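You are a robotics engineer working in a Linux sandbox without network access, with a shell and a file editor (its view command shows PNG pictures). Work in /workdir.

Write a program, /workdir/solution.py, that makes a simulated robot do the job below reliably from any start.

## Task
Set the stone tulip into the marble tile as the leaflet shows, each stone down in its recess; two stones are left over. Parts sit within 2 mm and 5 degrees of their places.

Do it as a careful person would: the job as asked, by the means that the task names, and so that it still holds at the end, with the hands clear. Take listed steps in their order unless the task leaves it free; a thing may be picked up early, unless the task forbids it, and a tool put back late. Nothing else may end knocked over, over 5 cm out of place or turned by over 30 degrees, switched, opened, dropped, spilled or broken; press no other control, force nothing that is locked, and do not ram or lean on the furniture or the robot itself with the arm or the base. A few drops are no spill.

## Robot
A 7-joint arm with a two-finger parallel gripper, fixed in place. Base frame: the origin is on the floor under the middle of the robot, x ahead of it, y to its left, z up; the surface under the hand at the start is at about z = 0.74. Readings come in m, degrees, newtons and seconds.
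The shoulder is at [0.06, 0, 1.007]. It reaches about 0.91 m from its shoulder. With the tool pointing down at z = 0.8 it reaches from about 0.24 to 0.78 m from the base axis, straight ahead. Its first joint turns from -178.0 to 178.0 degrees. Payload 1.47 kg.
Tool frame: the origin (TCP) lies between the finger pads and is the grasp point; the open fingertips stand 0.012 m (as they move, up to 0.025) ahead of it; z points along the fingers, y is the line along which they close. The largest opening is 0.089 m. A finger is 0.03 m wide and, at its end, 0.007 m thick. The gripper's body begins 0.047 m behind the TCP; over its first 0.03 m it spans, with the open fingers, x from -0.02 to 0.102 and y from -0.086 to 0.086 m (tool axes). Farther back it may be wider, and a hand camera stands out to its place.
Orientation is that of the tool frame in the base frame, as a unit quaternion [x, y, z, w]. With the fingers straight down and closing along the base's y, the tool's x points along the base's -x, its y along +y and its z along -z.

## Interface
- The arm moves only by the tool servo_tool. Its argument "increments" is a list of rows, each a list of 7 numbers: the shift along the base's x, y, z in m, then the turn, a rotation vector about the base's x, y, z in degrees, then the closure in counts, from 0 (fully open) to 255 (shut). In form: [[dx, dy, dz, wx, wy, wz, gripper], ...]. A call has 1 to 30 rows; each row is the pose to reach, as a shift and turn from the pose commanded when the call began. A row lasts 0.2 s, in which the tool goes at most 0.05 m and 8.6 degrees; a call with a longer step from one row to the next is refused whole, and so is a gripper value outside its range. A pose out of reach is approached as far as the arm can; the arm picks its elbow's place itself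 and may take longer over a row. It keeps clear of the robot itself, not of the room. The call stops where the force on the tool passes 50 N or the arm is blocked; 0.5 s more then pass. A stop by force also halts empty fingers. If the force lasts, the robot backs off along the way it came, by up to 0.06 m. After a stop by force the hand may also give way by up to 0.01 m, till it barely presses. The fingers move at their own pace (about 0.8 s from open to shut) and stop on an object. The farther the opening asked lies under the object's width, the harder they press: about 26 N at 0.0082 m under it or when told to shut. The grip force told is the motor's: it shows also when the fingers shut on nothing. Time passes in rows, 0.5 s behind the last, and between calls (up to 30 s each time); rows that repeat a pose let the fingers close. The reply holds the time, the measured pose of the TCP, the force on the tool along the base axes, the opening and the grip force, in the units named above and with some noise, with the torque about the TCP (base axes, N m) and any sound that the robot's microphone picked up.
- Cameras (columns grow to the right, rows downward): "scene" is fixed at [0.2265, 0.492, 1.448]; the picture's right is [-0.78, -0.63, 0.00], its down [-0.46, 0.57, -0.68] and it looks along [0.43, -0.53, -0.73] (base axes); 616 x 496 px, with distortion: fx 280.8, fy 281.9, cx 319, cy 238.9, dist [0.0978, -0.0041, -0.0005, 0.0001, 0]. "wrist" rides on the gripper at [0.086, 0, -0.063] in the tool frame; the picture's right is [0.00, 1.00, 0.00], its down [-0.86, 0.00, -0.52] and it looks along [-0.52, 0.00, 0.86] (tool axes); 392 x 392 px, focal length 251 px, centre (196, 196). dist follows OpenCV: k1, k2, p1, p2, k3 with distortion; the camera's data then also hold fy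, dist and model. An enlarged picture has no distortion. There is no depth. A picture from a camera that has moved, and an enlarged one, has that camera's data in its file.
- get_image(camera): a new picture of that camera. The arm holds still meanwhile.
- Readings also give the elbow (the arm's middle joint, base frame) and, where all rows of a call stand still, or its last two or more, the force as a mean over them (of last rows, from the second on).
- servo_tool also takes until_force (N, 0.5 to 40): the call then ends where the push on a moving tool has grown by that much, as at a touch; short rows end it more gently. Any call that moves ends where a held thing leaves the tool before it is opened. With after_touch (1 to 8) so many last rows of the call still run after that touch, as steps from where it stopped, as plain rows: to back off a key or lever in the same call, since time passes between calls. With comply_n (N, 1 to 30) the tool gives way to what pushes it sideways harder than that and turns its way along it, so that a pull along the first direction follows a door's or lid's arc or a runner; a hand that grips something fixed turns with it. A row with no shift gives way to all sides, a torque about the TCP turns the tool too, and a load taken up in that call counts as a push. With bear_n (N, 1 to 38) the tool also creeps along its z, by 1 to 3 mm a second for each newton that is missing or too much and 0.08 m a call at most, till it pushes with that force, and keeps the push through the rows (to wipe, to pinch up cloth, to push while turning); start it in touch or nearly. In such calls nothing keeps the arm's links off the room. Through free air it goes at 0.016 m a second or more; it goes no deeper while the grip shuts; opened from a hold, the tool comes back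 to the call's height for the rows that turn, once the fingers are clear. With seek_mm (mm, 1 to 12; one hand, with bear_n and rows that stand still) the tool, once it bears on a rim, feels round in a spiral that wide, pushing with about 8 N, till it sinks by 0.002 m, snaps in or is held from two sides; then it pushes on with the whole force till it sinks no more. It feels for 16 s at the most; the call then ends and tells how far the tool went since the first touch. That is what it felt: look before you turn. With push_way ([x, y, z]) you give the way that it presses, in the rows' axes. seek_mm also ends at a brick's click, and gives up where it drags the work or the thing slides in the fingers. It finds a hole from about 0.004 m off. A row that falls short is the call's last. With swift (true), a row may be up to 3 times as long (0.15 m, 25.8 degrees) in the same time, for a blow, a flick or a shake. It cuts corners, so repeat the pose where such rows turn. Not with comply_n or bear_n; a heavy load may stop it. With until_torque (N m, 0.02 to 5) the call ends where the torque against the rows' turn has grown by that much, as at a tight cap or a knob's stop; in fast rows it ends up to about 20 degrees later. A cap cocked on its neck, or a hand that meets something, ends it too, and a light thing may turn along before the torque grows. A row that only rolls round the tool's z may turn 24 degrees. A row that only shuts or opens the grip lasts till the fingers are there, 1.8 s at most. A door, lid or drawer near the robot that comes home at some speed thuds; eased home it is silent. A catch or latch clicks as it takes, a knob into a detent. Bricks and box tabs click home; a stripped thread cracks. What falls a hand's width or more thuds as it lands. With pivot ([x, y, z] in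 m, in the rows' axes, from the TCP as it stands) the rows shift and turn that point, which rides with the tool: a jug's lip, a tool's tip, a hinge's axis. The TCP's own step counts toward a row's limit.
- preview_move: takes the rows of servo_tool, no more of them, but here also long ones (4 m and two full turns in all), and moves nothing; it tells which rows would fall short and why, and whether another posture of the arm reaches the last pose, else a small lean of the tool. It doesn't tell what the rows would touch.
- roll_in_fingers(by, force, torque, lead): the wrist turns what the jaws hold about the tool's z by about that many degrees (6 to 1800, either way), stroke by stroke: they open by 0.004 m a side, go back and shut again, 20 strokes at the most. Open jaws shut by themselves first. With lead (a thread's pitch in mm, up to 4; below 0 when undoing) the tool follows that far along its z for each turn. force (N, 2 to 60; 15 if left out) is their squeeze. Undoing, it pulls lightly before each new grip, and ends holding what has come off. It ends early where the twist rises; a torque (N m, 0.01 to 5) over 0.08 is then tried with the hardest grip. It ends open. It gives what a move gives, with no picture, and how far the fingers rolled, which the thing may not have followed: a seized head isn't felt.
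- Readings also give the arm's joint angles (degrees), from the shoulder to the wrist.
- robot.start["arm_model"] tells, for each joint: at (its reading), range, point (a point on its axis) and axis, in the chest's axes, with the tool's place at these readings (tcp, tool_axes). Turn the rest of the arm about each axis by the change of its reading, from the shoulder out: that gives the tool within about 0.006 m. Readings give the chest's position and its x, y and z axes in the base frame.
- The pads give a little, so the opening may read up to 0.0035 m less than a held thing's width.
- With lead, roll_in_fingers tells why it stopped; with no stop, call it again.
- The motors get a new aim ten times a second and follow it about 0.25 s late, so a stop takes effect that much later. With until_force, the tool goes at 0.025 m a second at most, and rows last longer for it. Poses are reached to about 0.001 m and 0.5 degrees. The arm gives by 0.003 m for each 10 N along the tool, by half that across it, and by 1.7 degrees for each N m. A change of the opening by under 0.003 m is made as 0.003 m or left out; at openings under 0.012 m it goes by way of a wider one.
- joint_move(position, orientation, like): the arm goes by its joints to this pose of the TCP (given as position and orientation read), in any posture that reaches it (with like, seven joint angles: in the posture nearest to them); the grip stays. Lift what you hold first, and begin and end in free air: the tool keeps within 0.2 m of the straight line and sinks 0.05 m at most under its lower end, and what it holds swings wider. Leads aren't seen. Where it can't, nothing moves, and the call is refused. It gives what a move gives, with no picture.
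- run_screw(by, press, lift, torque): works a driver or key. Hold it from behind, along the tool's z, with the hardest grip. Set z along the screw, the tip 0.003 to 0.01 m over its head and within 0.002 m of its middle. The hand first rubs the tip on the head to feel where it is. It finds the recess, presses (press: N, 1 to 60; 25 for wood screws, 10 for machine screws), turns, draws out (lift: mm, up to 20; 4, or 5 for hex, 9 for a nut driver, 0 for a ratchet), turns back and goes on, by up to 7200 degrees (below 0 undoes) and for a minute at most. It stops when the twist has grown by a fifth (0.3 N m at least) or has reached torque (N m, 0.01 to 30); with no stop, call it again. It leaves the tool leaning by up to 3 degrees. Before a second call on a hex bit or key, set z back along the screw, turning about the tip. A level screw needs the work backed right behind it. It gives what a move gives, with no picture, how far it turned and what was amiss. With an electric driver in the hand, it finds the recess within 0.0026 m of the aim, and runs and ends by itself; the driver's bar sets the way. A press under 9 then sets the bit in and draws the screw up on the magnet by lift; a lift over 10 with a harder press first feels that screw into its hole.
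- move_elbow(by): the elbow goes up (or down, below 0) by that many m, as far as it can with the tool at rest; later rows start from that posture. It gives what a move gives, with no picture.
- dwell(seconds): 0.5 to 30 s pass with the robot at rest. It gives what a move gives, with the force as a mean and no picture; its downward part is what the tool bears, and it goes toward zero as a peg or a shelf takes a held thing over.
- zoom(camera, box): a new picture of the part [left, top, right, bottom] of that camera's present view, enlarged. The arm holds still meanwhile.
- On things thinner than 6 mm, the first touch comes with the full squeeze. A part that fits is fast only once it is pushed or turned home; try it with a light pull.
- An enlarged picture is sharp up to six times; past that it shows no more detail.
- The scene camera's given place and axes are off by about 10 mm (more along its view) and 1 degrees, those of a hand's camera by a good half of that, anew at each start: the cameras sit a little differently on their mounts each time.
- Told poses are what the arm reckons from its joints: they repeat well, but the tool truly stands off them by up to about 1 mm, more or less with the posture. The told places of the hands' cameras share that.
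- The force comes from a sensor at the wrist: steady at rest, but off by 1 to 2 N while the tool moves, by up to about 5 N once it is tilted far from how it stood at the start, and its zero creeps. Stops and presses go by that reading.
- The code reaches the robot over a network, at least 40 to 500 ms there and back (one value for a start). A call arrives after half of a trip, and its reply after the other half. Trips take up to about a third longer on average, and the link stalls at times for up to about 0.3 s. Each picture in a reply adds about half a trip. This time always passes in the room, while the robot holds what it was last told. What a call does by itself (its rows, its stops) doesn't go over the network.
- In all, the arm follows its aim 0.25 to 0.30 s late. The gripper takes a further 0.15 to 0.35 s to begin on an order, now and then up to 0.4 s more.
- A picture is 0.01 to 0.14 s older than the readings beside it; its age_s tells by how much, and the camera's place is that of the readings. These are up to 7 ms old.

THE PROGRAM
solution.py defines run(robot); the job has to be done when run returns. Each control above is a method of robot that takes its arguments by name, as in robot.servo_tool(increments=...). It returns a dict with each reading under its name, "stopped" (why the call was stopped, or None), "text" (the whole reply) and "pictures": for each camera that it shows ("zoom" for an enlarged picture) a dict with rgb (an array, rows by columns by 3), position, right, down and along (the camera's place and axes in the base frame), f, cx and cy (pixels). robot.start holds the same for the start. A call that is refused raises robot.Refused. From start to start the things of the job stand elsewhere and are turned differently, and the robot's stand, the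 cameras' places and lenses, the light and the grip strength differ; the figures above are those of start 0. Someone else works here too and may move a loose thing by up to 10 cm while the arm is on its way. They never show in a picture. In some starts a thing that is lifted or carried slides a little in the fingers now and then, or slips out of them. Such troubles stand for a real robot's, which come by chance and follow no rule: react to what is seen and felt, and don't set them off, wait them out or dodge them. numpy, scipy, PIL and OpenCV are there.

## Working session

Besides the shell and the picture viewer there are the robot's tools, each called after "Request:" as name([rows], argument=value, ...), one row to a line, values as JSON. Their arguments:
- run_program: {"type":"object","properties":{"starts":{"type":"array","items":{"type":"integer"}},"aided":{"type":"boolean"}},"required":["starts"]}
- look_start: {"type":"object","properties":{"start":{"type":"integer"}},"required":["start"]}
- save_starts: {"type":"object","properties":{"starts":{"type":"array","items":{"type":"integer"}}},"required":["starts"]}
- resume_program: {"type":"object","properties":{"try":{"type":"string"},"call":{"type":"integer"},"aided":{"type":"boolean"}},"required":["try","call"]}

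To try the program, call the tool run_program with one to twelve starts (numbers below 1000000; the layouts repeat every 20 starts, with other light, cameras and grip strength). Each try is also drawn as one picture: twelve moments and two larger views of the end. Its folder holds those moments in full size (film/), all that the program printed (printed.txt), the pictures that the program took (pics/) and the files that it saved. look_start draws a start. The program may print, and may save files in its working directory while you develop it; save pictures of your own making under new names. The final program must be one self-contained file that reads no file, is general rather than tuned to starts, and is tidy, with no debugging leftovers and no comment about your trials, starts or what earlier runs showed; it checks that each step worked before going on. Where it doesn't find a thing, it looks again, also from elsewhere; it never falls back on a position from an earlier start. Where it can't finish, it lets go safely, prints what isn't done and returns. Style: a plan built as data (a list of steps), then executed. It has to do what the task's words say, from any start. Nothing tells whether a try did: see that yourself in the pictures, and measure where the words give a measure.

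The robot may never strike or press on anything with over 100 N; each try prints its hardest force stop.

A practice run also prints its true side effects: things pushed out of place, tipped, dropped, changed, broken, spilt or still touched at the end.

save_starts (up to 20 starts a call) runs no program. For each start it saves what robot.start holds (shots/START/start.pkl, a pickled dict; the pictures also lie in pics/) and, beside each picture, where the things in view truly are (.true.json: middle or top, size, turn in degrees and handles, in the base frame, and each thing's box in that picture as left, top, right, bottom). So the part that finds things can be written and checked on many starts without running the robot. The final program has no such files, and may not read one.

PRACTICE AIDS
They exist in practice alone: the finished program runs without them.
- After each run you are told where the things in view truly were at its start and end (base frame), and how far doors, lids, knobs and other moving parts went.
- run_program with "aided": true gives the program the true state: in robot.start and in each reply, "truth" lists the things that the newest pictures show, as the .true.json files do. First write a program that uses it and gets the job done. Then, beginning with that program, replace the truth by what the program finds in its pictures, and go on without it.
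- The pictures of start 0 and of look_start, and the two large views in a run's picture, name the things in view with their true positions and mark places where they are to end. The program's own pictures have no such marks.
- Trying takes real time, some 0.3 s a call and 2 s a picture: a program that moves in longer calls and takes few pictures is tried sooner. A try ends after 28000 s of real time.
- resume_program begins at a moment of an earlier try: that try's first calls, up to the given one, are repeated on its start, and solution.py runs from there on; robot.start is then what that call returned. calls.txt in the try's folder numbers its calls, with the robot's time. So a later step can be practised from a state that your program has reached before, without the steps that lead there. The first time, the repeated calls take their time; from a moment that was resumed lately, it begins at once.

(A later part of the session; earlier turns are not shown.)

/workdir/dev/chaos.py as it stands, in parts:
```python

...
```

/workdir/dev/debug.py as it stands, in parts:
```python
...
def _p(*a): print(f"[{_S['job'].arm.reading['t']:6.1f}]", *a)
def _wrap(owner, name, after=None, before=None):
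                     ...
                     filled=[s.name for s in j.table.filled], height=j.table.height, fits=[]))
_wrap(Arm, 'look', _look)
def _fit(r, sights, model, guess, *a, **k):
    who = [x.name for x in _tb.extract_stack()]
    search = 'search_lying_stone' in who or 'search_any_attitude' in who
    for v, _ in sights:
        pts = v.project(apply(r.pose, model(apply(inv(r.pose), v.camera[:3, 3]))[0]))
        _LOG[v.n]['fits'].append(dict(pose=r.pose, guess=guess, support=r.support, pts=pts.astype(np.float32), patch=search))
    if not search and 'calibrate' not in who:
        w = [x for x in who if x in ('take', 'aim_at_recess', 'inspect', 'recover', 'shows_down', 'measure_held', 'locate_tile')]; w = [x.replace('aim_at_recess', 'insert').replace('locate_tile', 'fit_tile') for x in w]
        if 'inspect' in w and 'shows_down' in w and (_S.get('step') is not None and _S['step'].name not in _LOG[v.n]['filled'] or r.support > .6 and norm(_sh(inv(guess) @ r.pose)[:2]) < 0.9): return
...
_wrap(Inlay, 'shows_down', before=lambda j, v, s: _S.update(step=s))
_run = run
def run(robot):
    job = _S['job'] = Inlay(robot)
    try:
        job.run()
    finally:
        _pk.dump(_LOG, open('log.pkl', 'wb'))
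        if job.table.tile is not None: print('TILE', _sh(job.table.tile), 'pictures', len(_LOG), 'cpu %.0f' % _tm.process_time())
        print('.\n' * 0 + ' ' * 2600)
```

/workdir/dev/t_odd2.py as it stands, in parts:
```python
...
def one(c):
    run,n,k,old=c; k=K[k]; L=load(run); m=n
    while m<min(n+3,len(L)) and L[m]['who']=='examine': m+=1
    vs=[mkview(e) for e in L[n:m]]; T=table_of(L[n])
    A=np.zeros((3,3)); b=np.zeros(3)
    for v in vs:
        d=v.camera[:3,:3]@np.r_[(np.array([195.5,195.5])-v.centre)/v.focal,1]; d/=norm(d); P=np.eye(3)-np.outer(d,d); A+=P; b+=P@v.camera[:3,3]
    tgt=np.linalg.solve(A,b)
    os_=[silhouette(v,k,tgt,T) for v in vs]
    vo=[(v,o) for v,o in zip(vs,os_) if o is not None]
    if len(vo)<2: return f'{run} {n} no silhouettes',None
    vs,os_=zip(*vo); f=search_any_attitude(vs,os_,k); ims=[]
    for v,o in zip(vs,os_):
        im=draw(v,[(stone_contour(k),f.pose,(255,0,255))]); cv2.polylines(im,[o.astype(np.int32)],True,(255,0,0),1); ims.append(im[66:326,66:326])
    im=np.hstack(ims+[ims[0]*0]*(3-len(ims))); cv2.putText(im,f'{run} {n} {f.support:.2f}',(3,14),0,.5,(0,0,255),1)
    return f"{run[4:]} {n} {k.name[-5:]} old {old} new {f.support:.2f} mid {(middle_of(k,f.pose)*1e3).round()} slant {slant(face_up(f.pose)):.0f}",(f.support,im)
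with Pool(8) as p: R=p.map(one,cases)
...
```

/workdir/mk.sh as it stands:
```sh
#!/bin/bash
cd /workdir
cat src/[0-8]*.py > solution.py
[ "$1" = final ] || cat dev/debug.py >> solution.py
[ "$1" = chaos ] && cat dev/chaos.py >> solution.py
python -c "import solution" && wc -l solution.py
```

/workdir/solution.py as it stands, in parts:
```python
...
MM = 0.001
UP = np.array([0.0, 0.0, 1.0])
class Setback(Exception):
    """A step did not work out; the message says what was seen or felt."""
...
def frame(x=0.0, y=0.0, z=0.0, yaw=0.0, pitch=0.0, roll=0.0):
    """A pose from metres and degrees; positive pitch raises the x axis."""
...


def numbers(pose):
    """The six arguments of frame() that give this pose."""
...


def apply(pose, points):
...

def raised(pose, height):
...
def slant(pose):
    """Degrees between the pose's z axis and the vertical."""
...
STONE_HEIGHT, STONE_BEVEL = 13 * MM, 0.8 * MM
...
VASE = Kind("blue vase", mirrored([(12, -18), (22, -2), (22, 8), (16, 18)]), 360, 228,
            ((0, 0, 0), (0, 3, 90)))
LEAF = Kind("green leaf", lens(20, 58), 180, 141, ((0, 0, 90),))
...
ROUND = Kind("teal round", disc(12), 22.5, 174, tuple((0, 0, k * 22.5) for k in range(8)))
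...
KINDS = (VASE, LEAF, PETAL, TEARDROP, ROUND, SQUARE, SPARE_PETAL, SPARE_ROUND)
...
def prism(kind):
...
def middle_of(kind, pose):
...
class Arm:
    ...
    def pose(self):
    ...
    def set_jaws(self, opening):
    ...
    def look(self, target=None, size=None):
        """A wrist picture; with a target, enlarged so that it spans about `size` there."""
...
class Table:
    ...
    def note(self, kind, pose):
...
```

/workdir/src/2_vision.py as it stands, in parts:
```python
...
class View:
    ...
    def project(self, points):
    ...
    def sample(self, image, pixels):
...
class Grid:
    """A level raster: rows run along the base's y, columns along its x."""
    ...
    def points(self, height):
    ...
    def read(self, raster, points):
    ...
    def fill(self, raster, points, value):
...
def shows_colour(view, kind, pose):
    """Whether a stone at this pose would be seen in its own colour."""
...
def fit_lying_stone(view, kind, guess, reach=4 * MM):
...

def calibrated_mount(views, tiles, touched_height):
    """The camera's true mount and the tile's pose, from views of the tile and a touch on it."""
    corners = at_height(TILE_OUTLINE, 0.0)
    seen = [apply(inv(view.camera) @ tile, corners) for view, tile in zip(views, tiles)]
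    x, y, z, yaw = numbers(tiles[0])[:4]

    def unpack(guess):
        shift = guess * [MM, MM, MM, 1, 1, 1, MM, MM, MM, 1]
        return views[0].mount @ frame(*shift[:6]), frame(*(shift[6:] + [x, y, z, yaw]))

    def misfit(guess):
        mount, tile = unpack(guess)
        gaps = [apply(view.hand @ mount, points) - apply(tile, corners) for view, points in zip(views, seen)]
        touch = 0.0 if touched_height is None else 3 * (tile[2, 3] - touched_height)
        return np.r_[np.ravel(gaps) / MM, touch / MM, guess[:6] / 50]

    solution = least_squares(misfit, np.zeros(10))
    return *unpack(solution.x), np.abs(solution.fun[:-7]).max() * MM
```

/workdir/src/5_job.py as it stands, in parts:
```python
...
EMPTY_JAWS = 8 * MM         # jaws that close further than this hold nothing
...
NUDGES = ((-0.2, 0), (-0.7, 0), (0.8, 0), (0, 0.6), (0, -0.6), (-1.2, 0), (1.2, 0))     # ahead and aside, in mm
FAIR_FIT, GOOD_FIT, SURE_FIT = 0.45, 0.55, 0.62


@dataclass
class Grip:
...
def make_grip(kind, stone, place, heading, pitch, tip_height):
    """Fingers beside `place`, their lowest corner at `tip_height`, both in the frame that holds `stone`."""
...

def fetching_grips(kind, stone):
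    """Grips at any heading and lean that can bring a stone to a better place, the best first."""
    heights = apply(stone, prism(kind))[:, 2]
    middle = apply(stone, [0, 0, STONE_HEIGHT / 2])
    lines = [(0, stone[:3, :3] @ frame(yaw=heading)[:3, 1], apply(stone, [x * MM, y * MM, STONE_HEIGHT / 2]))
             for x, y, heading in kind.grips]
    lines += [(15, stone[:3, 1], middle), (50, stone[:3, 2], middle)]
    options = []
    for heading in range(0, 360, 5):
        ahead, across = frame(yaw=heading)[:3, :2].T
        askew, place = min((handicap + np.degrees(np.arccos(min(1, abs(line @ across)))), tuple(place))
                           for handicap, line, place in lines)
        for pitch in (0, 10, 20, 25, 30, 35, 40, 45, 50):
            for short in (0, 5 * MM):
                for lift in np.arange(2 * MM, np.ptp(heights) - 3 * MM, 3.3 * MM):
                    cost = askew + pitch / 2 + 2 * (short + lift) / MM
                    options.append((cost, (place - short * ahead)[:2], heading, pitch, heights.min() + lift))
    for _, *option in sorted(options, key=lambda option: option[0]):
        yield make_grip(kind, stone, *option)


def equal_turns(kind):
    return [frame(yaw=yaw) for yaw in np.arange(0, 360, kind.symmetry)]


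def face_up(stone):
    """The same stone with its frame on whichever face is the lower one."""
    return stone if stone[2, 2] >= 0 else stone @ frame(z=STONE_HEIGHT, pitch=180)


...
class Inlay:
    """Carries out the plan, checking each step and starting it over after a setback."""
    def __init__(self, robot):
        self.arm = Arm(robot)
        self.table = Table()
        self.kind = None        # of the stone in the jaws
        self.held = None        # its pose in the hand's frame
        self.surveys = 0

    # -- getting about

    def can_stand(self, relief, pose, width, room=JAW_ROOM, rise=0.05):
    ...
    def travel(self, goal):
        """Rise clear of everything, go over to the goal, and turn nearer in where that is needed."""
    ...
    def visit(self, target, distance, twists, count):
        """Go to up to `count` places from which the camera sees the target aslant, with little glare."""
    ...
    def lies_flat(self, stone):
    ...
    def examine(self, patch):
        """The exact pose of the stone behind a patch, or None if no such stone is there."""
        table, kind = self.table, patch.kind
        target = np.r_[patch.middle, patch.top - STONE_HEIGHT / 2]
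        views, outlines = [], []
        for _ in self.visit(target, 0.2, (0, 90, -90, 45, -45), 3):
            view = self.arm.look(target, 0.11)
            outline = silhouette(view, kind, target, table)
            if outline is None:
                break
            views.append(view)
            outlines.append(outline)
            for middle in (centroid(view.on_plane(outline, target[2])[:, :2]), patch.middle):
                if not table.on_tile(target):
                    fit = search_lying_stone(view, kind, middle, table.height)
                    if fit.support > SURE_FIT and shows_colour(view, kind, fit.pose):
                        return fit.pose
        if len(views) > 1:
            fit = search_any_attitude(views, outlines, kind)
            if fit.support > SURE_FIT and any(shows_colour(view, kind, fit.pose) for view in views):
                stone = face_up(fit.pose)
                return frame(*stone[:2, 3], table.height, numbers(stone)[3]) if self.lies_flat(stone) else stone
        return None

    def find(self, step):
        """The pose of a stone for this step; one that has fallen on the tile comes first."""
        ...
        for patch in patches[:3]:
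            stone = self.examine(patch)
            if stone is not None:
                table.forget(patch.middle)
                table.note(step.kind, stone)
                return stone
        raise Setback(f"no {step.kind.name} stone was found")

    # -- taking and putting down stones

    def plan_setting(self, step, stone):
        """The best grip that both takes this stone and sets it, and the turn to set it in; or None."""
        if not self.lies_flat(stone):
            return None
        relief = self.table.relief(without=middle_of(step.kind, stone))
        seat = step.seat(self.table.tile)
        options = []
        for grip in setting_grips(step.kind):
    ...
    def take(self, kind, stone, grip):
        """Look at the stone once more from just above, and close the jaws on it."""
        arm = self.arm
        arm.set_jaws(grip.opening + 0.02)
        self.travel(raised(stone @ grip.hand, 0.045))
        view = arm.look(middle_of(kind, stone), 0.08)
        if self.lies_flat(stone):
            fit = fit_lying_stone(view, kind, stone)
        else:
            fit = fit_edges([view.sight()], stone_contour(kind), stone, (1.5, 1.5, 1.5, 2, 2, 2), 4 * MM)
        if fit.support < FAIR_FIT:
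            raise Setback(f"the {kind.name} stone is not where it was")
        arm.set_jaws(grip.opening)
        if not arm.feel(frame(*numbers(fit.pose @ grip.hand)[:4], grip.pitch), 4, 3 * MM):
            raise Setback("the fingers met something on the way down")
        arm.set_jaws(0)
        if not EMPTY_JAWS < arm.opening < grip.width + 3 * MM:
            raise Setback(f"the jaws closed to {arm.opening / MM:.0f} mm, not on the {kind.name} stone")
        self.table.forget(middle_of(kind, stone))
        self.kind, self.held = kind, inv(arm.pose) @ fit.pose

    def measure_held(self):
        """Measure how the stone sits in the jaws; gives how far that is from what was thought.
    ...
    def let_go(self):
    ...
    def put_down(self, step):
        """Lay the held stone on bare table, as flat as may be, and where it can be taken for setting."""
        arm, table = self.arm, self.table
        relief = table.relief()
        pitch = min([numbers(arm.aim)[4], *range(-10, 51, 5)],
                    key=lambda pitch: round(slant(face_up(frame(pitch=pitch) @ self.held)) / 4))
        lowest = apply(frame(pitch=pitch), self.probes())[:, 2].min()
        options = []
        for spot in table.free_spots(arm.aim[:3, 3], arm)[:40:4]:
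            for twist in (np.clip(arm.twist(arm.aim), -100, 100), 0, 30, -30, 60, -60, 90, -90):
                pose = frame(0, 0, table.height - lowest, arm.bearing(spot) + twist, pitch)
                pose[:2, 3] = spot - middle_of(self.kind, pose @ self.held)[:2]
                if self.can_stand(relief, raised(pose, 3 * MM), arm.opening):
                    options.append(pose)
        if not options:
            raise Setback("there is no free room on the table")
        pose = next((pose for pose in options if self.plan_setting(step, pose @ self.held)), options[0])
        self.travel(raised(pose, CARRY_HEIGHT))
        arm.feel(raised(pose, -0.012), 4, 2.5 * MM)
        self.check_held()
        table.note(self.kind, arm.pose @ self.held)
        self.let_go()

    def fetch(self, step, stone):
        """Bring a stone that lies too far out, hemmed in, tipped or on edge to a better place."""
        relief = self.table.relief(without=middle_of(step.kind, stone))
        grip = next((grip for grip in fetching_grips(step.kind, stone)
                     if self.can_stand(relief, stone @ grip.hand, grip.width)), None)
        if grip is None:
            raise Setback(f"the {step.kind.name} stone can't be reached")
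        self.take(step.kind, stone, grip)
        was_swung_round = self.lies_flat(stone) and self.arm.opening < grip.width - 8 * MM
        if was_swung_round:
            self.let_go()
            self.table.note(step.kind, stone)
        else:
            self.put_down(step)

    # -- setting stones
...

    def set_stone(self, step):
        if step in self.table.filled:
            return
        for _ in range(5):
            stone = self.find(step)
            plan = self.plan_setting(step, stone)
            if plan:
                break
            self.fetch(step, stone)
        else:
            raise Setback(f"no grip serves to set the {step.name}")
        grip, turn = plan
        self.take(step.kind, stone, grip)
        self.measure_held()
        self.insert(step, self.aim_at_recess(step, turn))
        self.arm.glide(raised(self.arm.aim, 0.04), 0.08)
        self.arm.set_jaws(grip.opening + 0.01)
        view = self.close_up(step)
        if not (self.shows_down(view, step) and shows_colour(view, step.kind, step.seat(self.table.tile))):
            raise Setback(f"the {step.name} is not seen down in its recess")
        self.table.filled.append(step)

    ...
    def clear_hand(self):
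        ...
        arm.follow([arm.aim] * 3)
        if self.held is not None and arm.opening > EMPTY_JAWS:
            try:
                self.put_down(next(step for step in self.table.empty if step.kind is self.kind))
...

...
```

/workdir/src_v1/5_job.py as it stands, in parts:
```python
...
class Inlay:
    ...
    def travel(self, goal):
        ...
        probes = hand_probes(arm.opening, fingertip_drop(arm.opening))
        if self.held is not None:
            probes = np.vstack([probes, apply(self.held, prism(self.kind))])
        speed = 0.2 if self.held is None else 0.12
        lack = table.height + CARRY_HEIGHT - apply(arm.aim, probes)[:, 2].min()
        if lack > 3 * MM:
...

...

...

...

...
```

```bash
cd /workdir && cp -r src src_v2 && python - <<'E'
p='/workdir/src/2_vision.py'; s=open(p).read()
s=s.replace('''def calibrated_mount(views''','''def mottling(view, kind, pose):
    """The fine pattern in a stone's upper face, freed of shade and glare."""
    grid = Grid((-0.03, -0.03), (0.0606, 0.0606), 0.4 * MM)
    face = np.zeros(grid.shape, np.float32)
    grid.fill(face, kind.outline, 1.0)
    face = cv2.erode(face, cv2.getStructuringElement(cv2.MORPH_ELLIPSE, (9, 9)))

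    def blurred(image, width):
        return cv2.GaussianBlur(image * face, (0, 0), width) / (cv2.GaussianBlur(face, (0, 0), width) + 1e-6)

    brightness = view.sample(view.rgb.mean(2), view.project(apply(pose, grid.points(STONE_HEIGHT))))
    pattern = blurred(np.log(brightness + 8), 1.2)
    for _ in range(2):
        pattern = (pattern - blurred(pattern, 4)) * face
    pattern = np.tanh(pattern / (1.5 * np.median(np.abs(pattern[face > 0])) + 1e-6))
    return pattern / (norm(pattern) + 1e-6)


def likeness(kind, first, second):
    """How well two mottlings agree, from 0 to 1, at the best of the turns that suit the outline."""
    middle = (len(first) // 2,) * 2
    return max(np.sum(second * cv2.warpAffine(first, cv2.getRotationMatrix2D(middle, turn, 1), first.shape))
               for turn in np.arange(0.0, 360, 5 if kind is ROUND else kind.symmetry))


def calibrated_mount(views''')
open(p,'w').write(s)

p='/workdir/src/5_job.py'; s=open(p).read()
s=s.replace('''FAIR_FIT, GOOD_FIT, SURE_FIT = 0.45, 0.55, 0.62
''','''FAIR_FIT, GOOD_FIT, SURE_FIT = 0.45, 0.55, 0.62
SAME_FACE = 0.45            # the likeness of two pictures of one face
LAYING_PITCHES = range(-20, 51, 5)
''')
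a=s.index("def fetching_grips"); b=s.index("def equal_turns")
s=s[:a]+'''def laying_pitch(held, preferred):
    """The hand's pitch at which a held stone comes nearest to lying flat, top up."""
    return min([preferred, *LAYING_PITCHES], key=lambda pitch: round(slant(frame(pitch=pitch) @ held) / 4))


def fetching_grips(kind, stone):
    """Grips at any heading and lean that can bring a stone to a better place and attitude, the best first."""
    heights = apply(stone, prism(kind))[:, 2]
    middle = apply(stone, [0, 0, STONE_HEIGHT / 2])
    lines = [(15, stone[:3, 1], middle), (50, stone[:3, 2], middle)]
    if slant(stone) < 135:
        lines += [(0, stone[:3, :3] @ frame(yaw=heading)[:3, 1], apply(stone, [x * MM, y * MM, STONE_HEIGHT / 2]))
                  for x, y, heading in kind.grips]
    options = []
    for heading in range(0, 360, 5):
        ahead, across = frame(yaw=heading)[:3, :2].T
        askew, place = min((handicap + np.degrees(np.arccos(min(1, abs(line @ across)))), tuple(place))
                           for handicap, line, place in lines)
        for pitch in (0, 10, 20, 25, 30, 35, 40, 45, 50, 55)[:None if slant(stone) > 135 else -1]:
            held = inv(frame(yaw=heading, pitch=pitch)) @ stone
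            unrighted = max(slant(frame(pitch=laying_pitch(held, pitch)) @ held) - 35, 0)
            for short in (0, 5 * MM):
                for lift in np.arange(2 * MM, np.ptp(heights) - 3 * MM, 3.3 * MM):
                    cost = askew + pitch / 2 + unrighted + 2 * (short + lift) / MM
                    options.append((cost, (place - short * ahead)[:2], heading, pitch, heights.min() + lift))
    for _, *option in sorted(options, key=lambda option: option[0]):
        yield make_grip(kind, stone, *option)


'''+s[b:]
s=s.replace('''def face_up(stone):
    """The same stone with its frame on whichever face is the lower one."""
    return stone if stone[2, 2] >= 0 else stone @ frame(z=STONE_HEIGHT, pitch=180)
''','''def facing(stone, direction):
    """The same stone, with that face taken for its top which looks more in this direction."""
    return stone if stone[:3, 2] @ direction >= 0 else stone @ frame(z=STONE_HEIGHT, pitch=180)
''')
s=s.replace('''        self.surveys = 0
''','''        self.surveys = 0
        self.top_faces = {kind: [] for kind in KINDS}       # their mottling, before any of the kind fell
        self.turns_left = {}    # for the kinds of which a stone fell: how often to try turning one over
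''')
s=s.replace('''                    if fit.support > SURE_FIT and shows_colour(view, kind, fit.pose):
                        return fit.pose
''','''                    if fit.support > SURE_FIT and shows_colour(view, kind, fit.pose):
                        self.learn_face(view, kind, fit.pose)
                        return fit.pose
''')
s=s.replace("stone = face_up(fit.pose)","stone = facing(fit.pose, UP)")
s=s.replace('''    # -- taking and putting down stones
''','''    def learn_face(self, view, kind, stone):
        if kind not in self.turns_left:
            self.top_faces[kind].append(mottling(view, kind, stone))

    def is_upside_down(self, kind, stone):
        """Whether a stone that may have fallen shows, from all sides, a face not seen before."""
        if not (self.turns_left.get(kind) and self.lies_flat(stone)):
            return False
        middle, likenesses = middle_of(kind, stone), []
        for _ in self.visit(middle, 0.2, (0, 90, -90, 45, -45), 3):
            view = self.arm.look(middle, 0.08)
            face = mottling(view, kind, fit_lying_stone(view, kind, stone).pose)
            likenesses += [likeness(kind, face, known) for known in self.top_faces[kind]]
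            if max(likenesses, default=1) > SAME_FACE:
                return False
        return bool(likenesses)

    # -- taking and putting down stones
''')
s=s.replace('''            fit = fit_lying_stone(view, kind, stone)
        else:''','''            fit = fit_lying_stone(view, kind, stone)
            self.learn_face(view, kind, fit.pose)
        else:''')
s=s.replace('''        pitch = min([numbers(arm.aim)[4], *range(-10, 51, 5)],
                    key=lambda pitch: round(slant(face_up(frame(pitch=pitch) @ self.held)) / 4))
''','''        pitch = laying_pitch(self.held, numbers(arm.aim)[4])
''')
s=s.replace('''        table.note(self.kind, arm.pose @ self.held)
        self.let_go()

    def fetch(self, step, stone):
        """Bring a stone that lies too far out, hemmed in, tipped or on edge to a better place."""''','''        stone = arm.pose @ self.held
        table.note(self.kind, stone)
        self.let_go()
        return stone

    def fetch(self, step, stone):
        """Bring a stone that lies too far out, hemmed in or tipped to a better place; gives its pose there."""''')
s=s.replace('''        was_swung_round = self.lies_flat(stone) and self.arm.opening < grip.width - 8 * MM
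        if was_swung_round:
            self.let_go()
            self.table.note(step.kind, stone)
        else:
            self.put_down(step)
''','''        was_swung_round = self.lies_flat(facing(stone, UP)) and self.arm.opening < grip.width - 8 * MM
        if not was_swung_round:
            return self.put_down(step)
        self.let_go()
        self.table.note(step.kind, stone)
        return stone

    def turn_over(self, step, stone):
        """Stand a stone that lies upside down on its edge, and from there lay it down top up."""
        self.turns_left[step.kind] -= 1
        top = self.fetch(step, facing(stone, -UP))[:3, 2]
        stone = self.find(step)
        if not self.lies_flat(stone):
            self.fetch(step, facing(stone, top))
''')
a=s.index("    def set_stone(self"); b=s.index("        self.take(step.kind, stone, grip)\n        self.measure_held()")
s=s[:a]+'''    def pick_out(self, step):
        """Find a stone for this step and see that it lies ready; gives it with its grip and turn."""
        for _ in range(8):
            stone = self.find(step)
            if self.is_upside_down(step.kind, stone):
                self.turn_over(step, stone)
            elif plan := self.plan_setting(step, stone):
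                return stone, *plan
            else:
                self.fetch(step, stone)
        raise Setback(f"no grip serves to set the {step.name}")

    def set_stone(self, step):
        if step in self.table.filled:
            return
        stone, grip, turn = self.pick_out(step)
'''+s[b:]
s=s.replace('''        if self.held is not None and arm.opening > EMPTY_JAWS:
            try:''','''        if self.held is not None:
            self.turns_left[self.kind] = 2
        if self.held is not None and arm.opening > EMPTY_JAWS:
            try:''')
open(p,'w').write(s)

s=open('/workdir/dev/debug.py').read()
s=s.replace("_run = run\n","""def _true(j, kind, pose):
    T = [t for t in (j.arm.reading.get('truth') or _S.get('truth') or []) if kind.name in t['name'] and norm(np.array(t['centre'][:2]) - pose[:2, 3]) < .02]
    return [t['tilt'] for t in T]
_wrap(globals(), 'likeness', lambda r, k, a, b: _S.setdefault('like', []).append(round(float(r), 2)))
_wrap(Inlay, 'is_upside_down', lambda r, j, k, st: _S.get('like') and _p(' FACE', k.name, 'UPSIDE DOWN' if r else 'ok', _S.pop('like'), 'true tilt', _true(j, k, st)))
_wrap(Inlay, 'turn_over', before=lambda j, s, st: _p(' TURN_OVER', s.name))
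_run = run
""")
s=s.replace("_wrap(Arm, 'look', _look)","""_wrap(Arm, 'look', _look)
class _Spy:
    def __init__(s, r): s._r = r
    def __getattr__(s, n):
        f = getattr(s._r, n)
        if n not in ('zoom', 'get_image'): return f
        def g(**k):
            r = f(**k); _S['truth'] = r.get('truth'); return r
        return g""").replace("job = _S['job'] = Inlay(robot)","job = _S['job'] = Inlay(_Spy(robot))")
s=s.replace("(j.arm.reading.get('truth') or _S.get('truth') or [])","(_S.get('truth') or [])")
open('/workdir/dev/debug.py','w').write(s)
open('/workdir/dev/flips.py','w').write('''
# ======== practice only: turn stones over on purpose to exercise the face check ========
_pick = Inlay.pick_out
def _flip(j, step):
    done = _S.setdefault('flipped', set())
    if step.kind not in done:
        done.add(step.kind)
        stone, grip, turn = _pick(j, step)
        j.arm.set_jaws(grip.opening + 0.02); j.travel(raised(stone @ grip.hand, 0.045))
        v = j.arm.look(middle_of(step.kind, stone), 0.08); j.learn_face(v, step.kind, fit_lying_stone(v, step.kind, stone).pose)
        j.turns_left[step.kind] = 3
        _p('CHAOS flip', step.name)
        j.turn_over(step, stone)
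    return _pick(j, step)
Inlay.pick_out = _flip
''')
s=open('/workdir/mk.sh').read()
s=s.replace('python -c','[ "$1" = flips ] && cat dev/flips.py >> solution.py\npython -c'); open('/workdir/mk.sh','w').write(s)
E
sed -i 's/face_up(f.pose)/facing(f.pose,UP)/' dev/t_odd2.py; ./mk.sh flips; python - <<'E'
exec(open('/workdir/dev/off.py').read())
import time
np.set_printoptions(precision=2,suppress=True)
for k in (LEAF,ROUND,VASE):
  for name,st in (('flat',frame(.5,.1,.74,33)),('flip',facing(frame(.5,.1,.74,33),-UP)),('edge',frame(.5,.1,.75,33,90)),('edge2',frame(.5,.1,.75,33,-90))):
    t=time.time(); G=fetching_grips(k,st); out=[]
    for _ in range(3):
        g=next(G); h=st@g.hand; held=inv(g.hand); lp=laying_pitch(held,g.pitch)
        out.append(f"yaw {numbers(h)[3]:.0f} p {g.pitch} w {g.width*1e3:.0f} lay {lp} -> {slant(frame(pitch=lp)@held):.0f}")
    print(k.name,name,out,'%.1fs'%(time.time()-t))
E
```

```text
1630 solution.py
green leaf flat ['yaw -55 p 0 w 20 lay 0 -> 0', 'yaw 125 p 0 w 20 lay 0 -> 0', 'yaw -60 p 0 w 20 lay 0 -> 0'] 0.2s
green leaf flip ['yaw 35 p 0 w 58 lay 50 -> 130', 'yaw -145 p 0 w 58 lay 50 -> 130', 'yaw -150 p 0 w 58 lay 50 -> 130'] 0.2s
green leaf edge ['yaw -145 p 0 w 58 lay 50 -> 40', 'yaw -150 p 0 w 59 lay 50 -> 40', 'yaw -140 p 0 w 59 lay 50 -> 41'] 0.2s
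green leaf edge2 ['yaw 35 p 0 w 58 lay 50 -> 40', 'yaw 30 p 0 w 59 lay 50 -> 40', 'yaw 40 p 0 w 59 lay 50 -> 41'] 0.2s
teal round flat ['yaw 10 p 0 w 24 lay 0 -> 0', 'yaw 145 p 0 w 24 lay 0 -> 0', 'yaw -170 p 0 w 24 lay 0 -> 0'] 0.2s
teal round flip ['yaw 35 p 0 w 24 lay 50 -> 130', 'yaw -145 p 0 w 24 lay 50 -> 130', 'yaw -150 p 0 w 24 lay 50 -> 130'] 0.2s
teal round edge ['yaw -145 p 0 w 24 lay 50 -> 40', 'yaw -150 p 0 w 24 lay 50 -> 40', 'yaw -140 p 0 w 25 lay 50 -> 41'] 0.2s
teal round edge2 ['yaw 35 p 0 w 24 lay 50 -> 40', 'yaw 30 p 0 w 24 lay 50 -> 40', 'yaw 40 p 0 w 25 lay 50 -> 41'] 0.2s
blue vase flat ['yaw 35 p 0 w 37 lay 0 -> 0', 'yaw -145 p 0 w 37 lay 0 -> 0', 'yaw -55 p 0 w 44 lay 0 -> 0'] 0.2s
blue vase flip ['yaw 35 p 0 w 37 lay 50 -> 130', 'yaw -145 p 0 w 37 lay 50 -> 130', 'yaw -150 p 0 w 37 lay 50 -> 130'] 0.2s
blue vase edge ['yaw -145 p 0 w 36 lay 50 -> 40', 'yaw -150 p 0 w 37 lay 50 -> 40', 'yaw -140 p 0 w 37 lay 50 -> 41'] 0.3s
blue vase edge2 ['yaw 35 p 0 w 36 lay 50 -> 40', 'yaw 30 p 0 w 37 lay 50 -> 40', 'yaw 40 p 0 w 37 lay 50 -> 41'] 0.3s
```

```bash
cd /workdir && python - <<'E'
p='/workdir/src/5_job.py'; s=open(p).read()
s=s.replace("(0, 10, 20, 25, 30, 35, 40, 45, 50, 55)[:None if slant(stone) > 135 else -1]","(0, 10, 20, 25, 30, 35, 40, 45, 50, 55)")
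s=s.replace("cost = askew + pitch / 2 + unrighted + 2","cost = askew + pitch / 2 + 3 * unrighted + 2")
open(p,'w').write(s)
E
./mk.sh flips
```

```text
1630 solution.py
```

Request:
run_program(starts=[43,46,50], aided=true)

```text
start 43: the program ran to its end; ended at 1241 s after 618 calls; force stops 0; side effects: none; picture: runs/014_start43/film.png
truly, at the start (base frame, m): marble tile middle [0.606, 0.199, 0.749], turned 91.0 degrees; blue vase stone middle [0.421, 0.35, 0.746], turned 149.0 degrees; green leaf stone middle [0.668, 0.001, 0.746], turned 108.0 degrees; green leaf stone middle [0.547, 0.376, 0.746], turned -96.0 degrees; red petal stone middle [0.726, -0.077, 0.746], turned -6.0 degrees; orange teardrop stone middle [0.734, 0.373, 0.747], turned -75.0 degrees; orange teardrop stone middle [0.553, -0.074, 0.747], turned 45.0 degrees; teal round stone middle [0.77, 0.059, 0.746], turned 165.0 degrees; teal round stone middle [0.496, 0.542, 0.746], turned 24.0 degrees; purple square stone middle [0.526, 0.42, 0.746], turned -121.0 degrees; purple square stone middle [0.598, 0.009, 0.746], turned 103.0 degrees; black round stone middle [0.625, -0.08, 0.746], turned -90.0 degrees
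truly, at the end (base frame, m): marble tile middle [0.524, 0.163, 0.749], turned 91.0 degrees; blue vase stone middle [0.592, 0.164, 0.759], turned 91.0 degrees; green leaf stone middle [0.543, 0.119, 0.759], turned 143.0 degrees; green leaf stone middle [0.541, 0.207, 0.759], turned -141.0 degrees; red petal stone middle [0.491, -0.059, 0.752], turned 84.0 degrees; orange teardrop stone middle [0.734, 0.373, 0.747], turned -75.0 degrees; orange teardrop stone middle [0.553, -0.074, 0.747], turned 45.0 degrees; teal round stone middle [0.77, 0.059, 0.746], turned 165.0 degrees; teal round stone middle [0.496, 0.542, 0.746], turned 24.0 degrees; purple square stone middle [0.526, 0.42, 0.746], turned -121.0 degrees; purple square stone middle [0.598, 0.009, 0.746], turned 103.0 degrees; black round stone middle [0.625, -0.08, 0.746], turned -90.0 degrees; leaflet middle [0.916, 0.129, 0.873], turned -94.0 degrees

start 46: the program ran to its end; ended at 1838 s after 805 calls; force stops 0; side effects: none; picture: runs/014_start46/film.png
truly, at the start (base frame, m): marble tile middle [0.499, 0.171, 0.749], turned -169.0 degrees; blue vase stone middle [0.562, 0.401, 0.746], turned 73.0 degrees; green leaf stone middle [0.657, 0.003, 0.746], turned -103.0 degrees; green leaf stone middle [0.731, 0.516, 0.746], turned 120.0 degrees; red petal stone middle [0.716, -0.219, 0.746], turned 55.0 degrees; orange teardrop stone middle [0.682, 0.306, 0.747], turned -13.0 degrees; orange teardrop stone middle [0.644, -0.06, 0.747], turned -54.0 degrees; teal round stone middle [0.772, -0.03, 0.746], turned -124.0 degrees; teal round stone middle [0.475, 0.455, 0.746], turned 138.0 degrees; purple square stone middle [0.538, 0.333, 0.746], turned 159.0 degrees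; purple square stone middle [0.576, -0.082, 0.746], turned 53.0 degrees
truly, at the end (base frame, m): marble tile middle [0.499, 0.171, 0.749], turned -169.0 degrees; blue vase stone middle [0.485, 0.238, 0.759], turned -169.0 degrees; green leaf stone middle [0.538, 0.198, 0.759], turned -117.0 degrees; green leaf stone middle [0.452, 0.18, 0.759], turned 139.0 degrees; red petal stone middle [0.51, 0.113, 0.759], turned 11.0 degrees; orange teardrop stone middle [0.468, 0.116, 0.76], turned 167.0 degrees; orange teardrop stone middle [0.548, 0.132, 0.76], turned -145.0 degrees; teal round stone middle [0.597, 0.144, 0.759], turned -56.0 degrees; teal round stone middle [0.418, 0.108, 0.759], turned 102.0 degrees; purple square stone middle [0.404, 0.218, 0.759], turned 56.0 degrees; purple square stone middle [0.568, 0.25, 0.759], turned 146.0 degrees; black round stone middle [0.625, -0.13, 0.746], turned -90.0 degrees; yellow petal stone middle [0.72, 0.43, 0.746], turned -75.0 degrees; leaflet middle [0.921, 0.069, 0.873], turned -87.0 degrees

start 50: the program ran to its end; ended at 2806 s after 1226 calls; force stops 0; side effects: none; picture: runs/014_start50/film.png
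truly, at the start (base frame, m): marble tile middle [0.532, 0.233, 0.749], turned -179.0 degrees; blue vase stone middle [0.467, 0.435, 0.746], turned 56.0 degrees; green leaf stone middle [0.637, 0.08, 0.746], turned 168.0 degrees; green leaf stone middle [0.615, 0.536, 0.746], turned 7.0 degrees; red petal stone middle [0.569, -0.069, 0.746], turned 65.0 degrees; orange teardrop stone middle [0.703, 0.32, 0.747], turned 98.0 degrees; orange teardrop stone middle [0.575, -0.182, 0.747], turned 150.0 degrees; teal round stone middle [0.819, 0.059, 0.746], turned -110.0 degrees; teal round stone middle [0.455, 0.501, 0.746], turned 39.0 degrees; purple square stone middle [0.719, 0.364, 0.746], turned -89.0 degrees; purple square stone middle [0.566, 0.09, 0.746], turned -85.0 degrees
truly, at the end (base frame, m): marble tile middle [0.532, 0.233, 0.749], turned -179.0 degrees; blue vase stone middle [0.531, 0.301, 0.759], turned -179.0 degrees; green leaf stone middle [0.488, 0.249, 0.759], turned -51.0 degrees; green leaf stone middle [0.576, 0.251, 0.759], turned -127.0 degrees; red petal stone middle [0.534, 0.172, 0.759], turned -179.0 degrees; orange teardrop stone middle [0.575, 0.185, 0.76], turned -155.0 degrees; orange teardrop stone middle [0.493, 0.184, 0.76], turned 157.0 degrees; teal round stone middle [0.624, 0.189, 0.759], turned -66.0 degrees; teal round stone middle [0.442, 0.185, 0.759], turned 2.0 degrees; purple square stone middle [0.615, 0.298, 0.759], turned 46.0 degrees; purple square stone middle [0.448, 0.295, 0.759], turned -44.0 degrees; black round stone middle [0.625, -0.08, 0.746], turned -90.0 degrees; yellow petal stone middle [0.72, 0.48, 0.746], turned -75.0 degrees; leaflet middle [0.921, 0.336, 0.873], turned -76.0 degrees
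```

```bash
cd /workdir; grep -h "FACE\|CHAOS\|Setback\|TURN_OVER\|All ten\|Not done\|ATTITUDE\|inspected\|STEP" runs/014_start43/printed.txt | cut -c1-170
```

```text
[  66.1] STEP vase
[  76.8] CHAOS flip vase
[  76.8]  TURN_OVER vase
[ 135.0]  FACE blue vase ok [0.96, 0.95] true tilt [0]
Setback: the fingers met something on the way down.
[ 188.4]  inspected 0 ['vase', 'left leaf', 'right leaf']
[ 188.4] STEP vase
[ 195.4]  FACE blue vase ok [0.95, 0.95] true tilt [0]
[ 229.6] STEP left leaf
[ 240.3] CHAOS flip left leaf
[ 240.3]  TURN_OVER left leaf
[ 291.4]  pic45 ATTITUDE green leaf [ 642.03 -167.66  749.81 -178.95  -84.1    87.03] SUP 0.71
[ 347.7]  FACE green leaf UPSIDE DOWN [0.07, 0.09, 0.08, 0.07, 0.05, 0.07] true tilt [180]
[ 347.7]  TURN_OVER left leaf
[ 394.9]  pic54 ATTITUDE green leaf [ 641.72 -167.92  749.98   23.18  -84.1   -77.39] SUP 0.77
[ 438.6]  FACE green leaf ok [0.98, 0.98] true tilt [0]
[ 470.1] STEP right leaf
[ 476.9]  FACE green leaf ok [0.61, 0.62] true tilt [0]
[ 508.4] STEP middle petal
[ 522.8] CHAOS flip middle petal
[ 522.8]  TURN_OVER middle petal
[ 570.5]  pic75 ATTITUDE red petal [ 634.75 -153.56  752.23 -101.56  -82.72  -88.18] SUP 0.90
[ 618.3]  FACE red petal UPSIDE DOWN [0.07, 0.13, -0.0, 0.11, 0.08, 0.07] true tilt [180]
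[ 618.3]  TURN_OVER middle petal
Setback: the arm fell short of its goal.
[ 702.6]  inspected 3 ['middle petal', 'left teardrop', 'right teardrop']
[ 702.6] STEP middle petal
[ 719.9]  pic96 ATTITUDE red petal [473.92 -41.95 752.12  85.2   82.61  89.32] SUP 0.79
Setback: the jaws closed to 0 mm, not on the red petal stone.
[ 783.7]  inspected 3 ['middle petal', 'left teardrop', 'right teardrop']
[ 783.7] STEP middle petal
[ 801.0]  pic112 ATTITUDE red petal [487.78 -41.48 752.21 -92.96 -82.61  92.42] SUP 0.86
Setback: the jaws closed to 0 mm, not on the red petal stone.
[ 858.4]  inspected 3 ['middle petal', 'left teardrop', 'right teardrop']
[ 858.4] STEP middle petal
[ 875.6]  pic128 ATTITUDE red petal [490.21 -43.22 751.87 -97.34  82.78  92.26] SUP 0.85
Setback: the jaws closed to 0 mm, not on the red petal stone.
[ 932.0]  inspected 3 ['middle petal', 'left teardrop', 'right teardrop']
[ 932.0] STEP middle petal
[ 949.0]  pic144 ATTITUDE red petal [480.03 -46.94 752.36  85.5  -82.66  91.09] SUP 0.86
Setback: the red petal stone slipped out of the jaws.
[1025.7]  inspected 3 ['middle petal', 'left teardrop', 'right teardrop']
[1025.7] STEP middle petal
[1042.6]  pic160 ATTITUDE red petal [493.06 -54.39 752.19 -97.5   82.83  90.74] SUP 0.87
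Setback: the move was stopped in row 3: the held thing left the tool; the commanded pose is now the measured one.
[1102.0]  inspected 3 ['middle petal', 'left teardrop', 'right teardrop']
[1102.0] STEP middle petal
[1118.9]  pic176 ATTITUDE red petal [495.58 -60.06 752.22 -95.55  82.96  89.99] SUP 0.87
Setback: the red petal stone slipped out of the jaws.
[1198.1]  inspected 3 ['middle petal', 'left teardrop', 'right teardrop']
[1198.1] STEP middle petal
[1215.1]  pic192 ATTITUDE red petal [495.26 -61.18 752.27  87.41  82.66 -92.24] SUP 0.88
Setback: the jaws closed to 0 mm, not on the red petal stone.
Not done: middle petal, left teardrop, right teardrop, left round, right round, left square, right square.
```

```bash
cd /workdir && for s in 46 50; do echo == $s; grep -h "FACE\|CHAOS\|Setback\|All ten\|Not done\|ATTITUDE" runs/014_start$s/printed.txt | sed 's/  */ /g' | cut -c1-130; done
```

```text
== 46
[ 86.2] CHAOS flip vase
[ 137.7] pic17 ATTITUDE blue vase [ 471.05 354.94 753.29 -104.85 -1.18 179.66] SUP 0.75
[ 145.8] FACE blue vase ok [0.59, 0.7] true tilt [0]
[ 192.3] CHAOS flip left leaf
[ 244.2] pic30 ATTITUDE green leaf [560.5 -2.22 750. 162.05 -84.1 87.52] SUP 0.71
[ 302.0] FACE green leaf UPSIDE DOWN [0.05, 0.11, 0.1, 0.1, 0.06, 0.12] true tilt [180]
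[ 371.7] pic40 ATTITUDE green leaf [564.98 8.96 749.9 153.53 -84.3 -90.79] SUP 0.74
[ 409.0] FACE green leaf ok [0.82, 0.98] true tilt [0]
[ 449.5] FACE green leaf ok [0.59, 0.63] true tilt [0]
[ 483.5] FACE green leaf ok [0.47, 0.43] true tilt [0]
[ 526.8] CHAOS flip middle petal
[ 578.2] pic64 ATTITUDE red petal [ 626.11 -209.53 752.02 -36.24 82.38 89.1 ] SUP 0.82
[ 627.8] FACE red petal UPSIDE DOWN [0.1, 0.09, 0.12, 0.13, 0.09, 0.07] true tilt [180]
[ 677.2] pic73 ATTITUDE red petal [ 613.26 -223.48 751.8 -31.43 -82.7 -90.74] SUP 0.85
[ 720.4] FACE red petal ok [0.63, 0.72] true tilt [0]
[ 773.1] CHAOS flip left teardrop
[ 823.8] pic87 ATTITUDE orange teardrop [570.13 -2.85 749.34 40.04 74.07 -89.22] SUP 0.83
[ 883.8] FACE orange teardrop UPSIDE DOWN [0.03, -0.02, 0.04, 0.06, 0.01, -0.03] true tilt [180]
[ 942.4] pic96 ATTITUDE orange teardrop [565.93 -3.41 749.54 9.56 78.39 -89.87] SUP 0.83
[ 978.1] FACE orange teardrop ok [0.88, 0.74] true tilt [0]
[1017.4] FACE orange teardrop ok [0.6, 0.55] true tilt [0]
[1090.8] CHAOS flip left round
[1144.4] pic117 ATTITUDE teal round [555.57 0.07 752.13 -78.91 88.04 -88.02] SUP 0.78
Setback: the arm fell short of its goal.
[1250.4] FACE teal round UPSIDE DOWN [0.18, 0.15, 0.16, 0.12, 0.19, 0.16] true tilt [180]
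[1306.1] pic138 ATTITUDE teal round [515.81 -23.62 752.5 -76.82 6.65 -90.32] SUP 0.76
[1344.4] FACE teal round ok [0.88, 0.87] true tilt [0]
[1383.9] FACE teal round ok [0.67, 0.61] true tilt [0]
[1434.7] CHAOS flip left square
[1481.4] pic159 ATTITUDE purple square [ 463.74 370.09 750.99 103.02 -89.21 -154.3 ] SUP 0.77
[1535.3] FACE purple square UPSIDE DOWN [0.22, 0.23, 0.16, 0.16, 0.17, 0.18] true tilt [180]
Setback: the fingers met something on the way down.
[1619.1] FACE purple square UPSIDE DOWN [0.18, 0.12, 0.16, 0.18, 0.15, 0.18] true tilt [180]
[1672.2] pic185 ATTITUDE purple square [378.07 354.81 750.69 149.52 -89.49 120.44] SUP 0.59
[1697.1] pic189 ATTITUDE purple square [ 377.98 354.88 750.63 -108.76 89.81 -41.87] SUP 0.60
[1756.5] pic198 ATTITUDE purple square [ 378.15 354.97 751.14 -106.86 -89.89 -136.04] SUP 0.62
All ten stones are down in their recesses.
== 50
[ 91.1] CHAOS flip vase
[ 149.9] pic17 ATTITUDE blue vase [ 379.81 388.31 753.2 -119.5 -0.01 -179.1 ] SUP 0.75
[ 158.5] FACE blue vase ok [0.75, 0.85] true tilt [0]
Setback: the blue vase stone has slid in the jaws.
[ 250.4] FACE blue vase ok [0.69, 0.83] true tilt [0]
Setback: the blue vase stone sits askew in the jaws.
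[ 336.5] FACE blue vase ok [0.63, 0.79] true tilt [0]
[ 388.6] CHAOS flip left leaf
[ 444.9] pic66 ATTITUDE green leaf [ 612.08 -4.08 749.72 -114.31 -84.59 88.13] SUP 0.61
[ 484.8] pic70 ATTITUDE green leaf [ 612.3 -4.02 750.08 -112.5 -84.69 89.97] SUP 0.61
[ 497.3] FACE green leaf ok [0.6, 0.63] true tilt [0]
[ 551.0] pic76 ATTITUDE green leaf [612.26 -4.12 749.98 61.84 84.5 -84.34] SUP 0.61
[ 561.3] FACE green leaf ok [0.46, 0.53] true tilt [0]
[ 620.1] pic86 ATTITUDE green leaf [612.28 -4.04 750.01 69.18 84.6 -91.73] SUP 0.61
Setback: no green leaf stone was found.
[ 685.0] pic101 ATTITUDE green leaf [ 600.26 0.9 750.02 -115.49 -84.76 -93. ] SUP 0.61
[ 706.1] pic104 ATTITUDE green leaf [ 612.18 -4.08 749.99 -115.48 -84.35 87.23] SUP 0.61
Setback: no green leaf stone was found.
[ 770.3] pic119 ATTITUDE green leaf [ 600.11 0.89 750.11 -113.53 -84.7 -90.95] SUP 0.62
Setback: no green leaf stone was found.
[ 834.6] pic134 ATTITUDE green leaf [ 612.24 -4.17 750.02 -113.71 -84.52 88.78] SUP 0.61
Setback: no green leaf stone was found.
[ 898.9] pic149 ATTITUDE green leaf [600.12 0.89 750.04 64.84 84.54 92.57] SUP 0.61
Setback: no green leaf stone was found.
[ 963.5] pic164 ATTITUDE green leaf [ 612.15 -4.07 750.04 -114.79 -84.69 87.78] SUP 0.61
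Setback: no green leaf stone was found.
[1027.8] pic179 ATTITUDE green leaf [ 612.19 -4.04 750.01 -117.28 -84.65 85.27] SUP 0.63
[1079.5] FACE green leaf UPSIDE DOWN [0.08, 0.09, 0.07, 0.09, 0.07, 0.1] true tilt [180]
[1136.8] pic188 ATTITUDE green leaf [518.19 1.34 749.98 89.55 84.58 86.33] SUP 0.68
Setback: the green leaf stone slipped out of the jaws.
[1237.8] pic204 ATTITUDE green leaf [558.28 -33.89 750.04 7.79 84.66 93.33] SUP 0.71
[1289.8] FACE green leaf UPSIDE DOWN [0.09, 0.1, 0.07, 0.09, 0.09, 0.1] true tilt [180]
[1351.0] pic213 ATTITUDE green leaf [ 519.63 22.48 749.74 -164.66 84.23 87.72] SUP 0.72
[1389.8] FACE green leaf ok [0.96, 0.98] true tilt [0]
[1435.3] CHAOS flip middle petal
[1489.8] pic227 ATTITUDE red petal [ 503.63 -125.13 751.99 -33.89 82.67 -87.75] SUP 0.81
[1543.0] FACE red petal UPSIDE DOWN [0.07, 0.04, 0.1, 0.11, 0.04, 0.01] true tilt [180]
[1617.2] pic236 ATTITUDE red petal [ 502.8 -119.04 752.13 -27.88 -82.48 -86.74] SUP 0.78
[1656.9] FACE red petal ok [0.76, 0.68] true tilt [0]
[1734.5] CHAOS flip left teardrop
[1790.5] pic250 ATTITUDE orange teardrop [ 477.71 430.09 749.38 -154.58 84.94 -92.22] SUP 0.73
[1845.4] FACE orange teardrop UPSIDE DOWN [0.06, 0.08, 0.1, 0.09, 0.1, 0.08] true tilt [180]
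[1905.5] pic259 ATTITUDE orange teardrop [484.59 417.1 749.52 54.86 -74.33 -89.95] SUP 0.78
[1945.1] FACE orange teardrop ok [0.89, 0.86] true tilt [0]
[1991.7] FACE orange teardrop ok [0.74, 0.72] true tilt [0]
[2044.5] CHAOS flip left round
[2090.1] pic280 ATTITUDE teal round [665.97 63.64 751.97 -90.13 67.28 91.96] SUP 0.84
[2142.2] FACE teal round UPSIDE DOWN [0.16, 0.07, 0.21, 0.08, 0.19, 0.06] true tilt [180]
[2193.3] pic289 ATTITUDE teal round [652.71 62.25 752.25 95.49 24.24 89.39] SUP 0.84
[2232.0] FACE teal round ok [0.86, 0.69] true tilt [0]
[2278.4] FACE teal round ok [0.58, 0.43] true tilt [0]
Setback: the teal round stone has slid in the jaws.
[2366.3] FACE teal round ok [0.92, 0.7] true tilt [0]
[2416.2] CHAOS flip left square
[2464.5] pic328 ATTITUDE purple square [514.53 402.96 751.17 103.24 0.52 -90.63] SUP 0.69
[2528.3] FACE purple square UPSIDE DOWN [0.09, 0.11, 0.08, 0.08, 0.09, 0.1] true tilt [180]
Setback: the fingers met something on the way down.
[2617.4] FACE purple square UPSIDE DOWN [0.11, 0.1, 0.1, 0.1, 0.11, 0.12] true tilt [180]
[2674.6] pic354 ATTITUDE purple square [441.54 421.58 751.12 131.88 -0.1 -90.1 ] SUP 0.75
All ten stones are down in their recesses.
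```

```bash
cd /workdir && sed -n '/618.3.*TURN_OVER/,/875.6/p' runs/014_start43/printed.txt | grep -v "unwind\|chart\|inspect/\|lying" | sed 's/  */ /g' | cut -c1-200; echo; for s in 43 46 50; do grep -B3 "met something\|fell short" runs/014_start$s/printed.txt | sed 's/  */ /g' | cut -c1-220; done
```

```text
[ 618.3] TURN_OVER middle petal
[ 618.3] FETCH r 0.610
[ 627.2] pic83 take d [-0.72 0.24 -0.79 -0.25 0.31 -0.12] sup 0.93 
[ 635.4] took w 0.052 of 0.0520 grip [ -9.87 -0.02 -14.2 0.13 -55.04 179.99] pitch 55 r 0.610 q [-64.4, 45.9, 46.2, 117.2, -169.8, 24.0, 134.6]
[ 635.4] PERCH [-64.4, 45.9, 46.2, 117.2, -169.8, 24.0, 134.6]
[ 643.5] stop SHORT err [-47. 152.3 117.2] F [0.1, -0.1, -0.6] w 0.052 [7.0, 66.7, -46.5, 26.4, -138.0, -94.8, 168.3]
[ 644.5] stop SHORT err [-46.3 147.3 114.3] F [-0.1, 0.0, -0.6] w 0.052 [6.6, 66.9, -46.6, 26.7, -137.8, -94.4, 168.1]
Setback: the arm fell short of its goal.
[ 645.7] PERCH [6.6, 66.9, -46.6, 26.7, -137.8, -94.4, 168.1]
[ 657.7] stop stopped in row 18: the force on the tool changed by as much as was ask err [ 0.4 0. 11.9] F [-0.4, -0.2, 0.1] w 0.052 
[ 659.7] PUT DOWN [495.8 -45.5 768.9 -5.52 -20.04 -0.28]
[ 661.7] PERCH [13.7, 63.0, -38.9, 71.9, -148.1, -77.2, 158.3]
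[ 702.6] inspected 3 ['middle petal', 'left teardrop', 'right teardrop']
[ 702.6] STEP middle petal
[ 719.9] pic96 ATTITUDE red petal [473.92 -41.95 752.12 85.2 82.61 89.32] SUP 0.79
[ 719.9] FETCH r 0.416
[ 727.8] pic99 take d [-0.13 -0.18 0.07 -0.07 0.95 -0.12] sup 0.92 
[ 740.3] stop SHORT err [ 5.1 -0.3 10.1] F [0.4, -0.4, 16.4] w 0.0 [-5.3, 10.5, -0.4, 138.2, -0.4, 30.7, -0.3]
Setback: the jaws closed to 0 mm, not on the red petal stone.
[ 744.0] PERCH [-5.3, 10.4, -0.4, 138.2, -0.4, 30.8, -0.3]
[ 745.6] stop SHORT err [-5.3 0.3 -9.8] F [0.2, -0.1, -0.4] w 0.006 [-5.3, 3.1, -0.4, 137.3, -0.2, 39.4, -0.5]
[ 783.7] inspected 3 ['middle petal', 'left teardrop', 'right teardrop']
[ 783.7] STEP middle petal
[ 801.0] pic112 ATTITUDE red petal [487.78 -41.48 752.21 -92.96 -82.61 92.42] SUP 0.86
[ 801.0] FETCH r 0.417
[ 808.6] pic115 take d [ 0.09 -0.26 -0.16 -0.02 1.02 -0.18] sup 0.93 
[ 816.8] stop stopped in row 1: the held thing left the tool; the commanded pose is err [ 4.8 -0.5 10.3] F [-0.8, 0.0, 2.1] w 0.0 [-4.8, 10.5, -0.7, 138.0, 0.1, 31.1, -0.4]
Setback: the jaws closed to 0 mm, not on the red petal stone.
[ 819.6] PERCH [-4.8, 10.5, -0.7, 137.9, 0.1, 31.1, -0.4]
[ 858.4] inspected 3 ['middle petal', 'left teardrop', 'right teardrop']
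[ 858.4] STEP middle petal

[ 135.0] FACE blue vase ok [0.96, 0.95] true tilt [0]
[ 138.8] pic22 take d [ 0.2 0.14 -0.28 0.35 0.02 0.01] sup 0.90 
[ 144.5] stop stopped in row 14: the force on the tool changed by as much as was ask err [-0.2 -0.8 9.5] F [-0.6, -0.4, 0.4] w 0.054 
Setback: the fingers met something on the way down.
--
[ 642.5] unwind [9.7, 64.3, -47.5, 31.6, -138.2, -92.9, 167.0] None
[ 643.5] stop SHORT err [-47. 152.3 117.2] F [0.1, -0.1, -0.6] w 0.052 [7.0, 66.7, -46.5, 26.4, -138.0, -94.8, 168.3]
[ 644.5] stop SHORT err [-46.3 147.3 114.3] F [-0.1, 0.0, -0.6] w 0.052 [6.6, 66.9, -46.6, 26.7, -137.8, -94.4, 168.1]
Setback: the arm fell short of its goal.
[1168.5] unwind [9.3, 64.1, -45.0, 31.2, -140.5, -92.5, 167.7] None
[1170.1] stop SHORT err [23. -1.4 82. ] F [0.4, -0.5, 0.3] w 0.0238 [7.6, 69.9, -41.9, 26.7, -142.8, -95.4, 164.8]
[1171.4] stop SHORT err [17.6 -1.6 68.3] F [0.3, -0.6, 0.1] w 0.0238 [8.1, 70.2, -39.5, 28.8, -145.8, -94.6, 163.3]
Setback: the arm fell short of its goal.
--
[1535.3] FETCH r 0.543
[1543.8] pic167 take d [-0.92 -0.34 3.67 -0.59 -0.97 1.07] sup 0.84 
[1550.5] stop stopped in row 17: the force on the tool changed by as much as was ask err [ 0.1 -0.1 1.1] F [0.4, -0.4, 0.2] w 0.0328 
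Setback: the fingers met something on the way down.
[2528.3] FETCH r 0.601
[2537.8] pic336 take d [ 0.54 0.38 4.87 0.01 -0.6 -0.32] sup 0.92 
[2544.6] stop stopped in row 17: the force on the tool changed by as much as was ask err [-0.1 -0.1 1.8] F [-0.2, 0.0, 1.1] w 0.0323 
Setback: the fingers met something on the way down.
```

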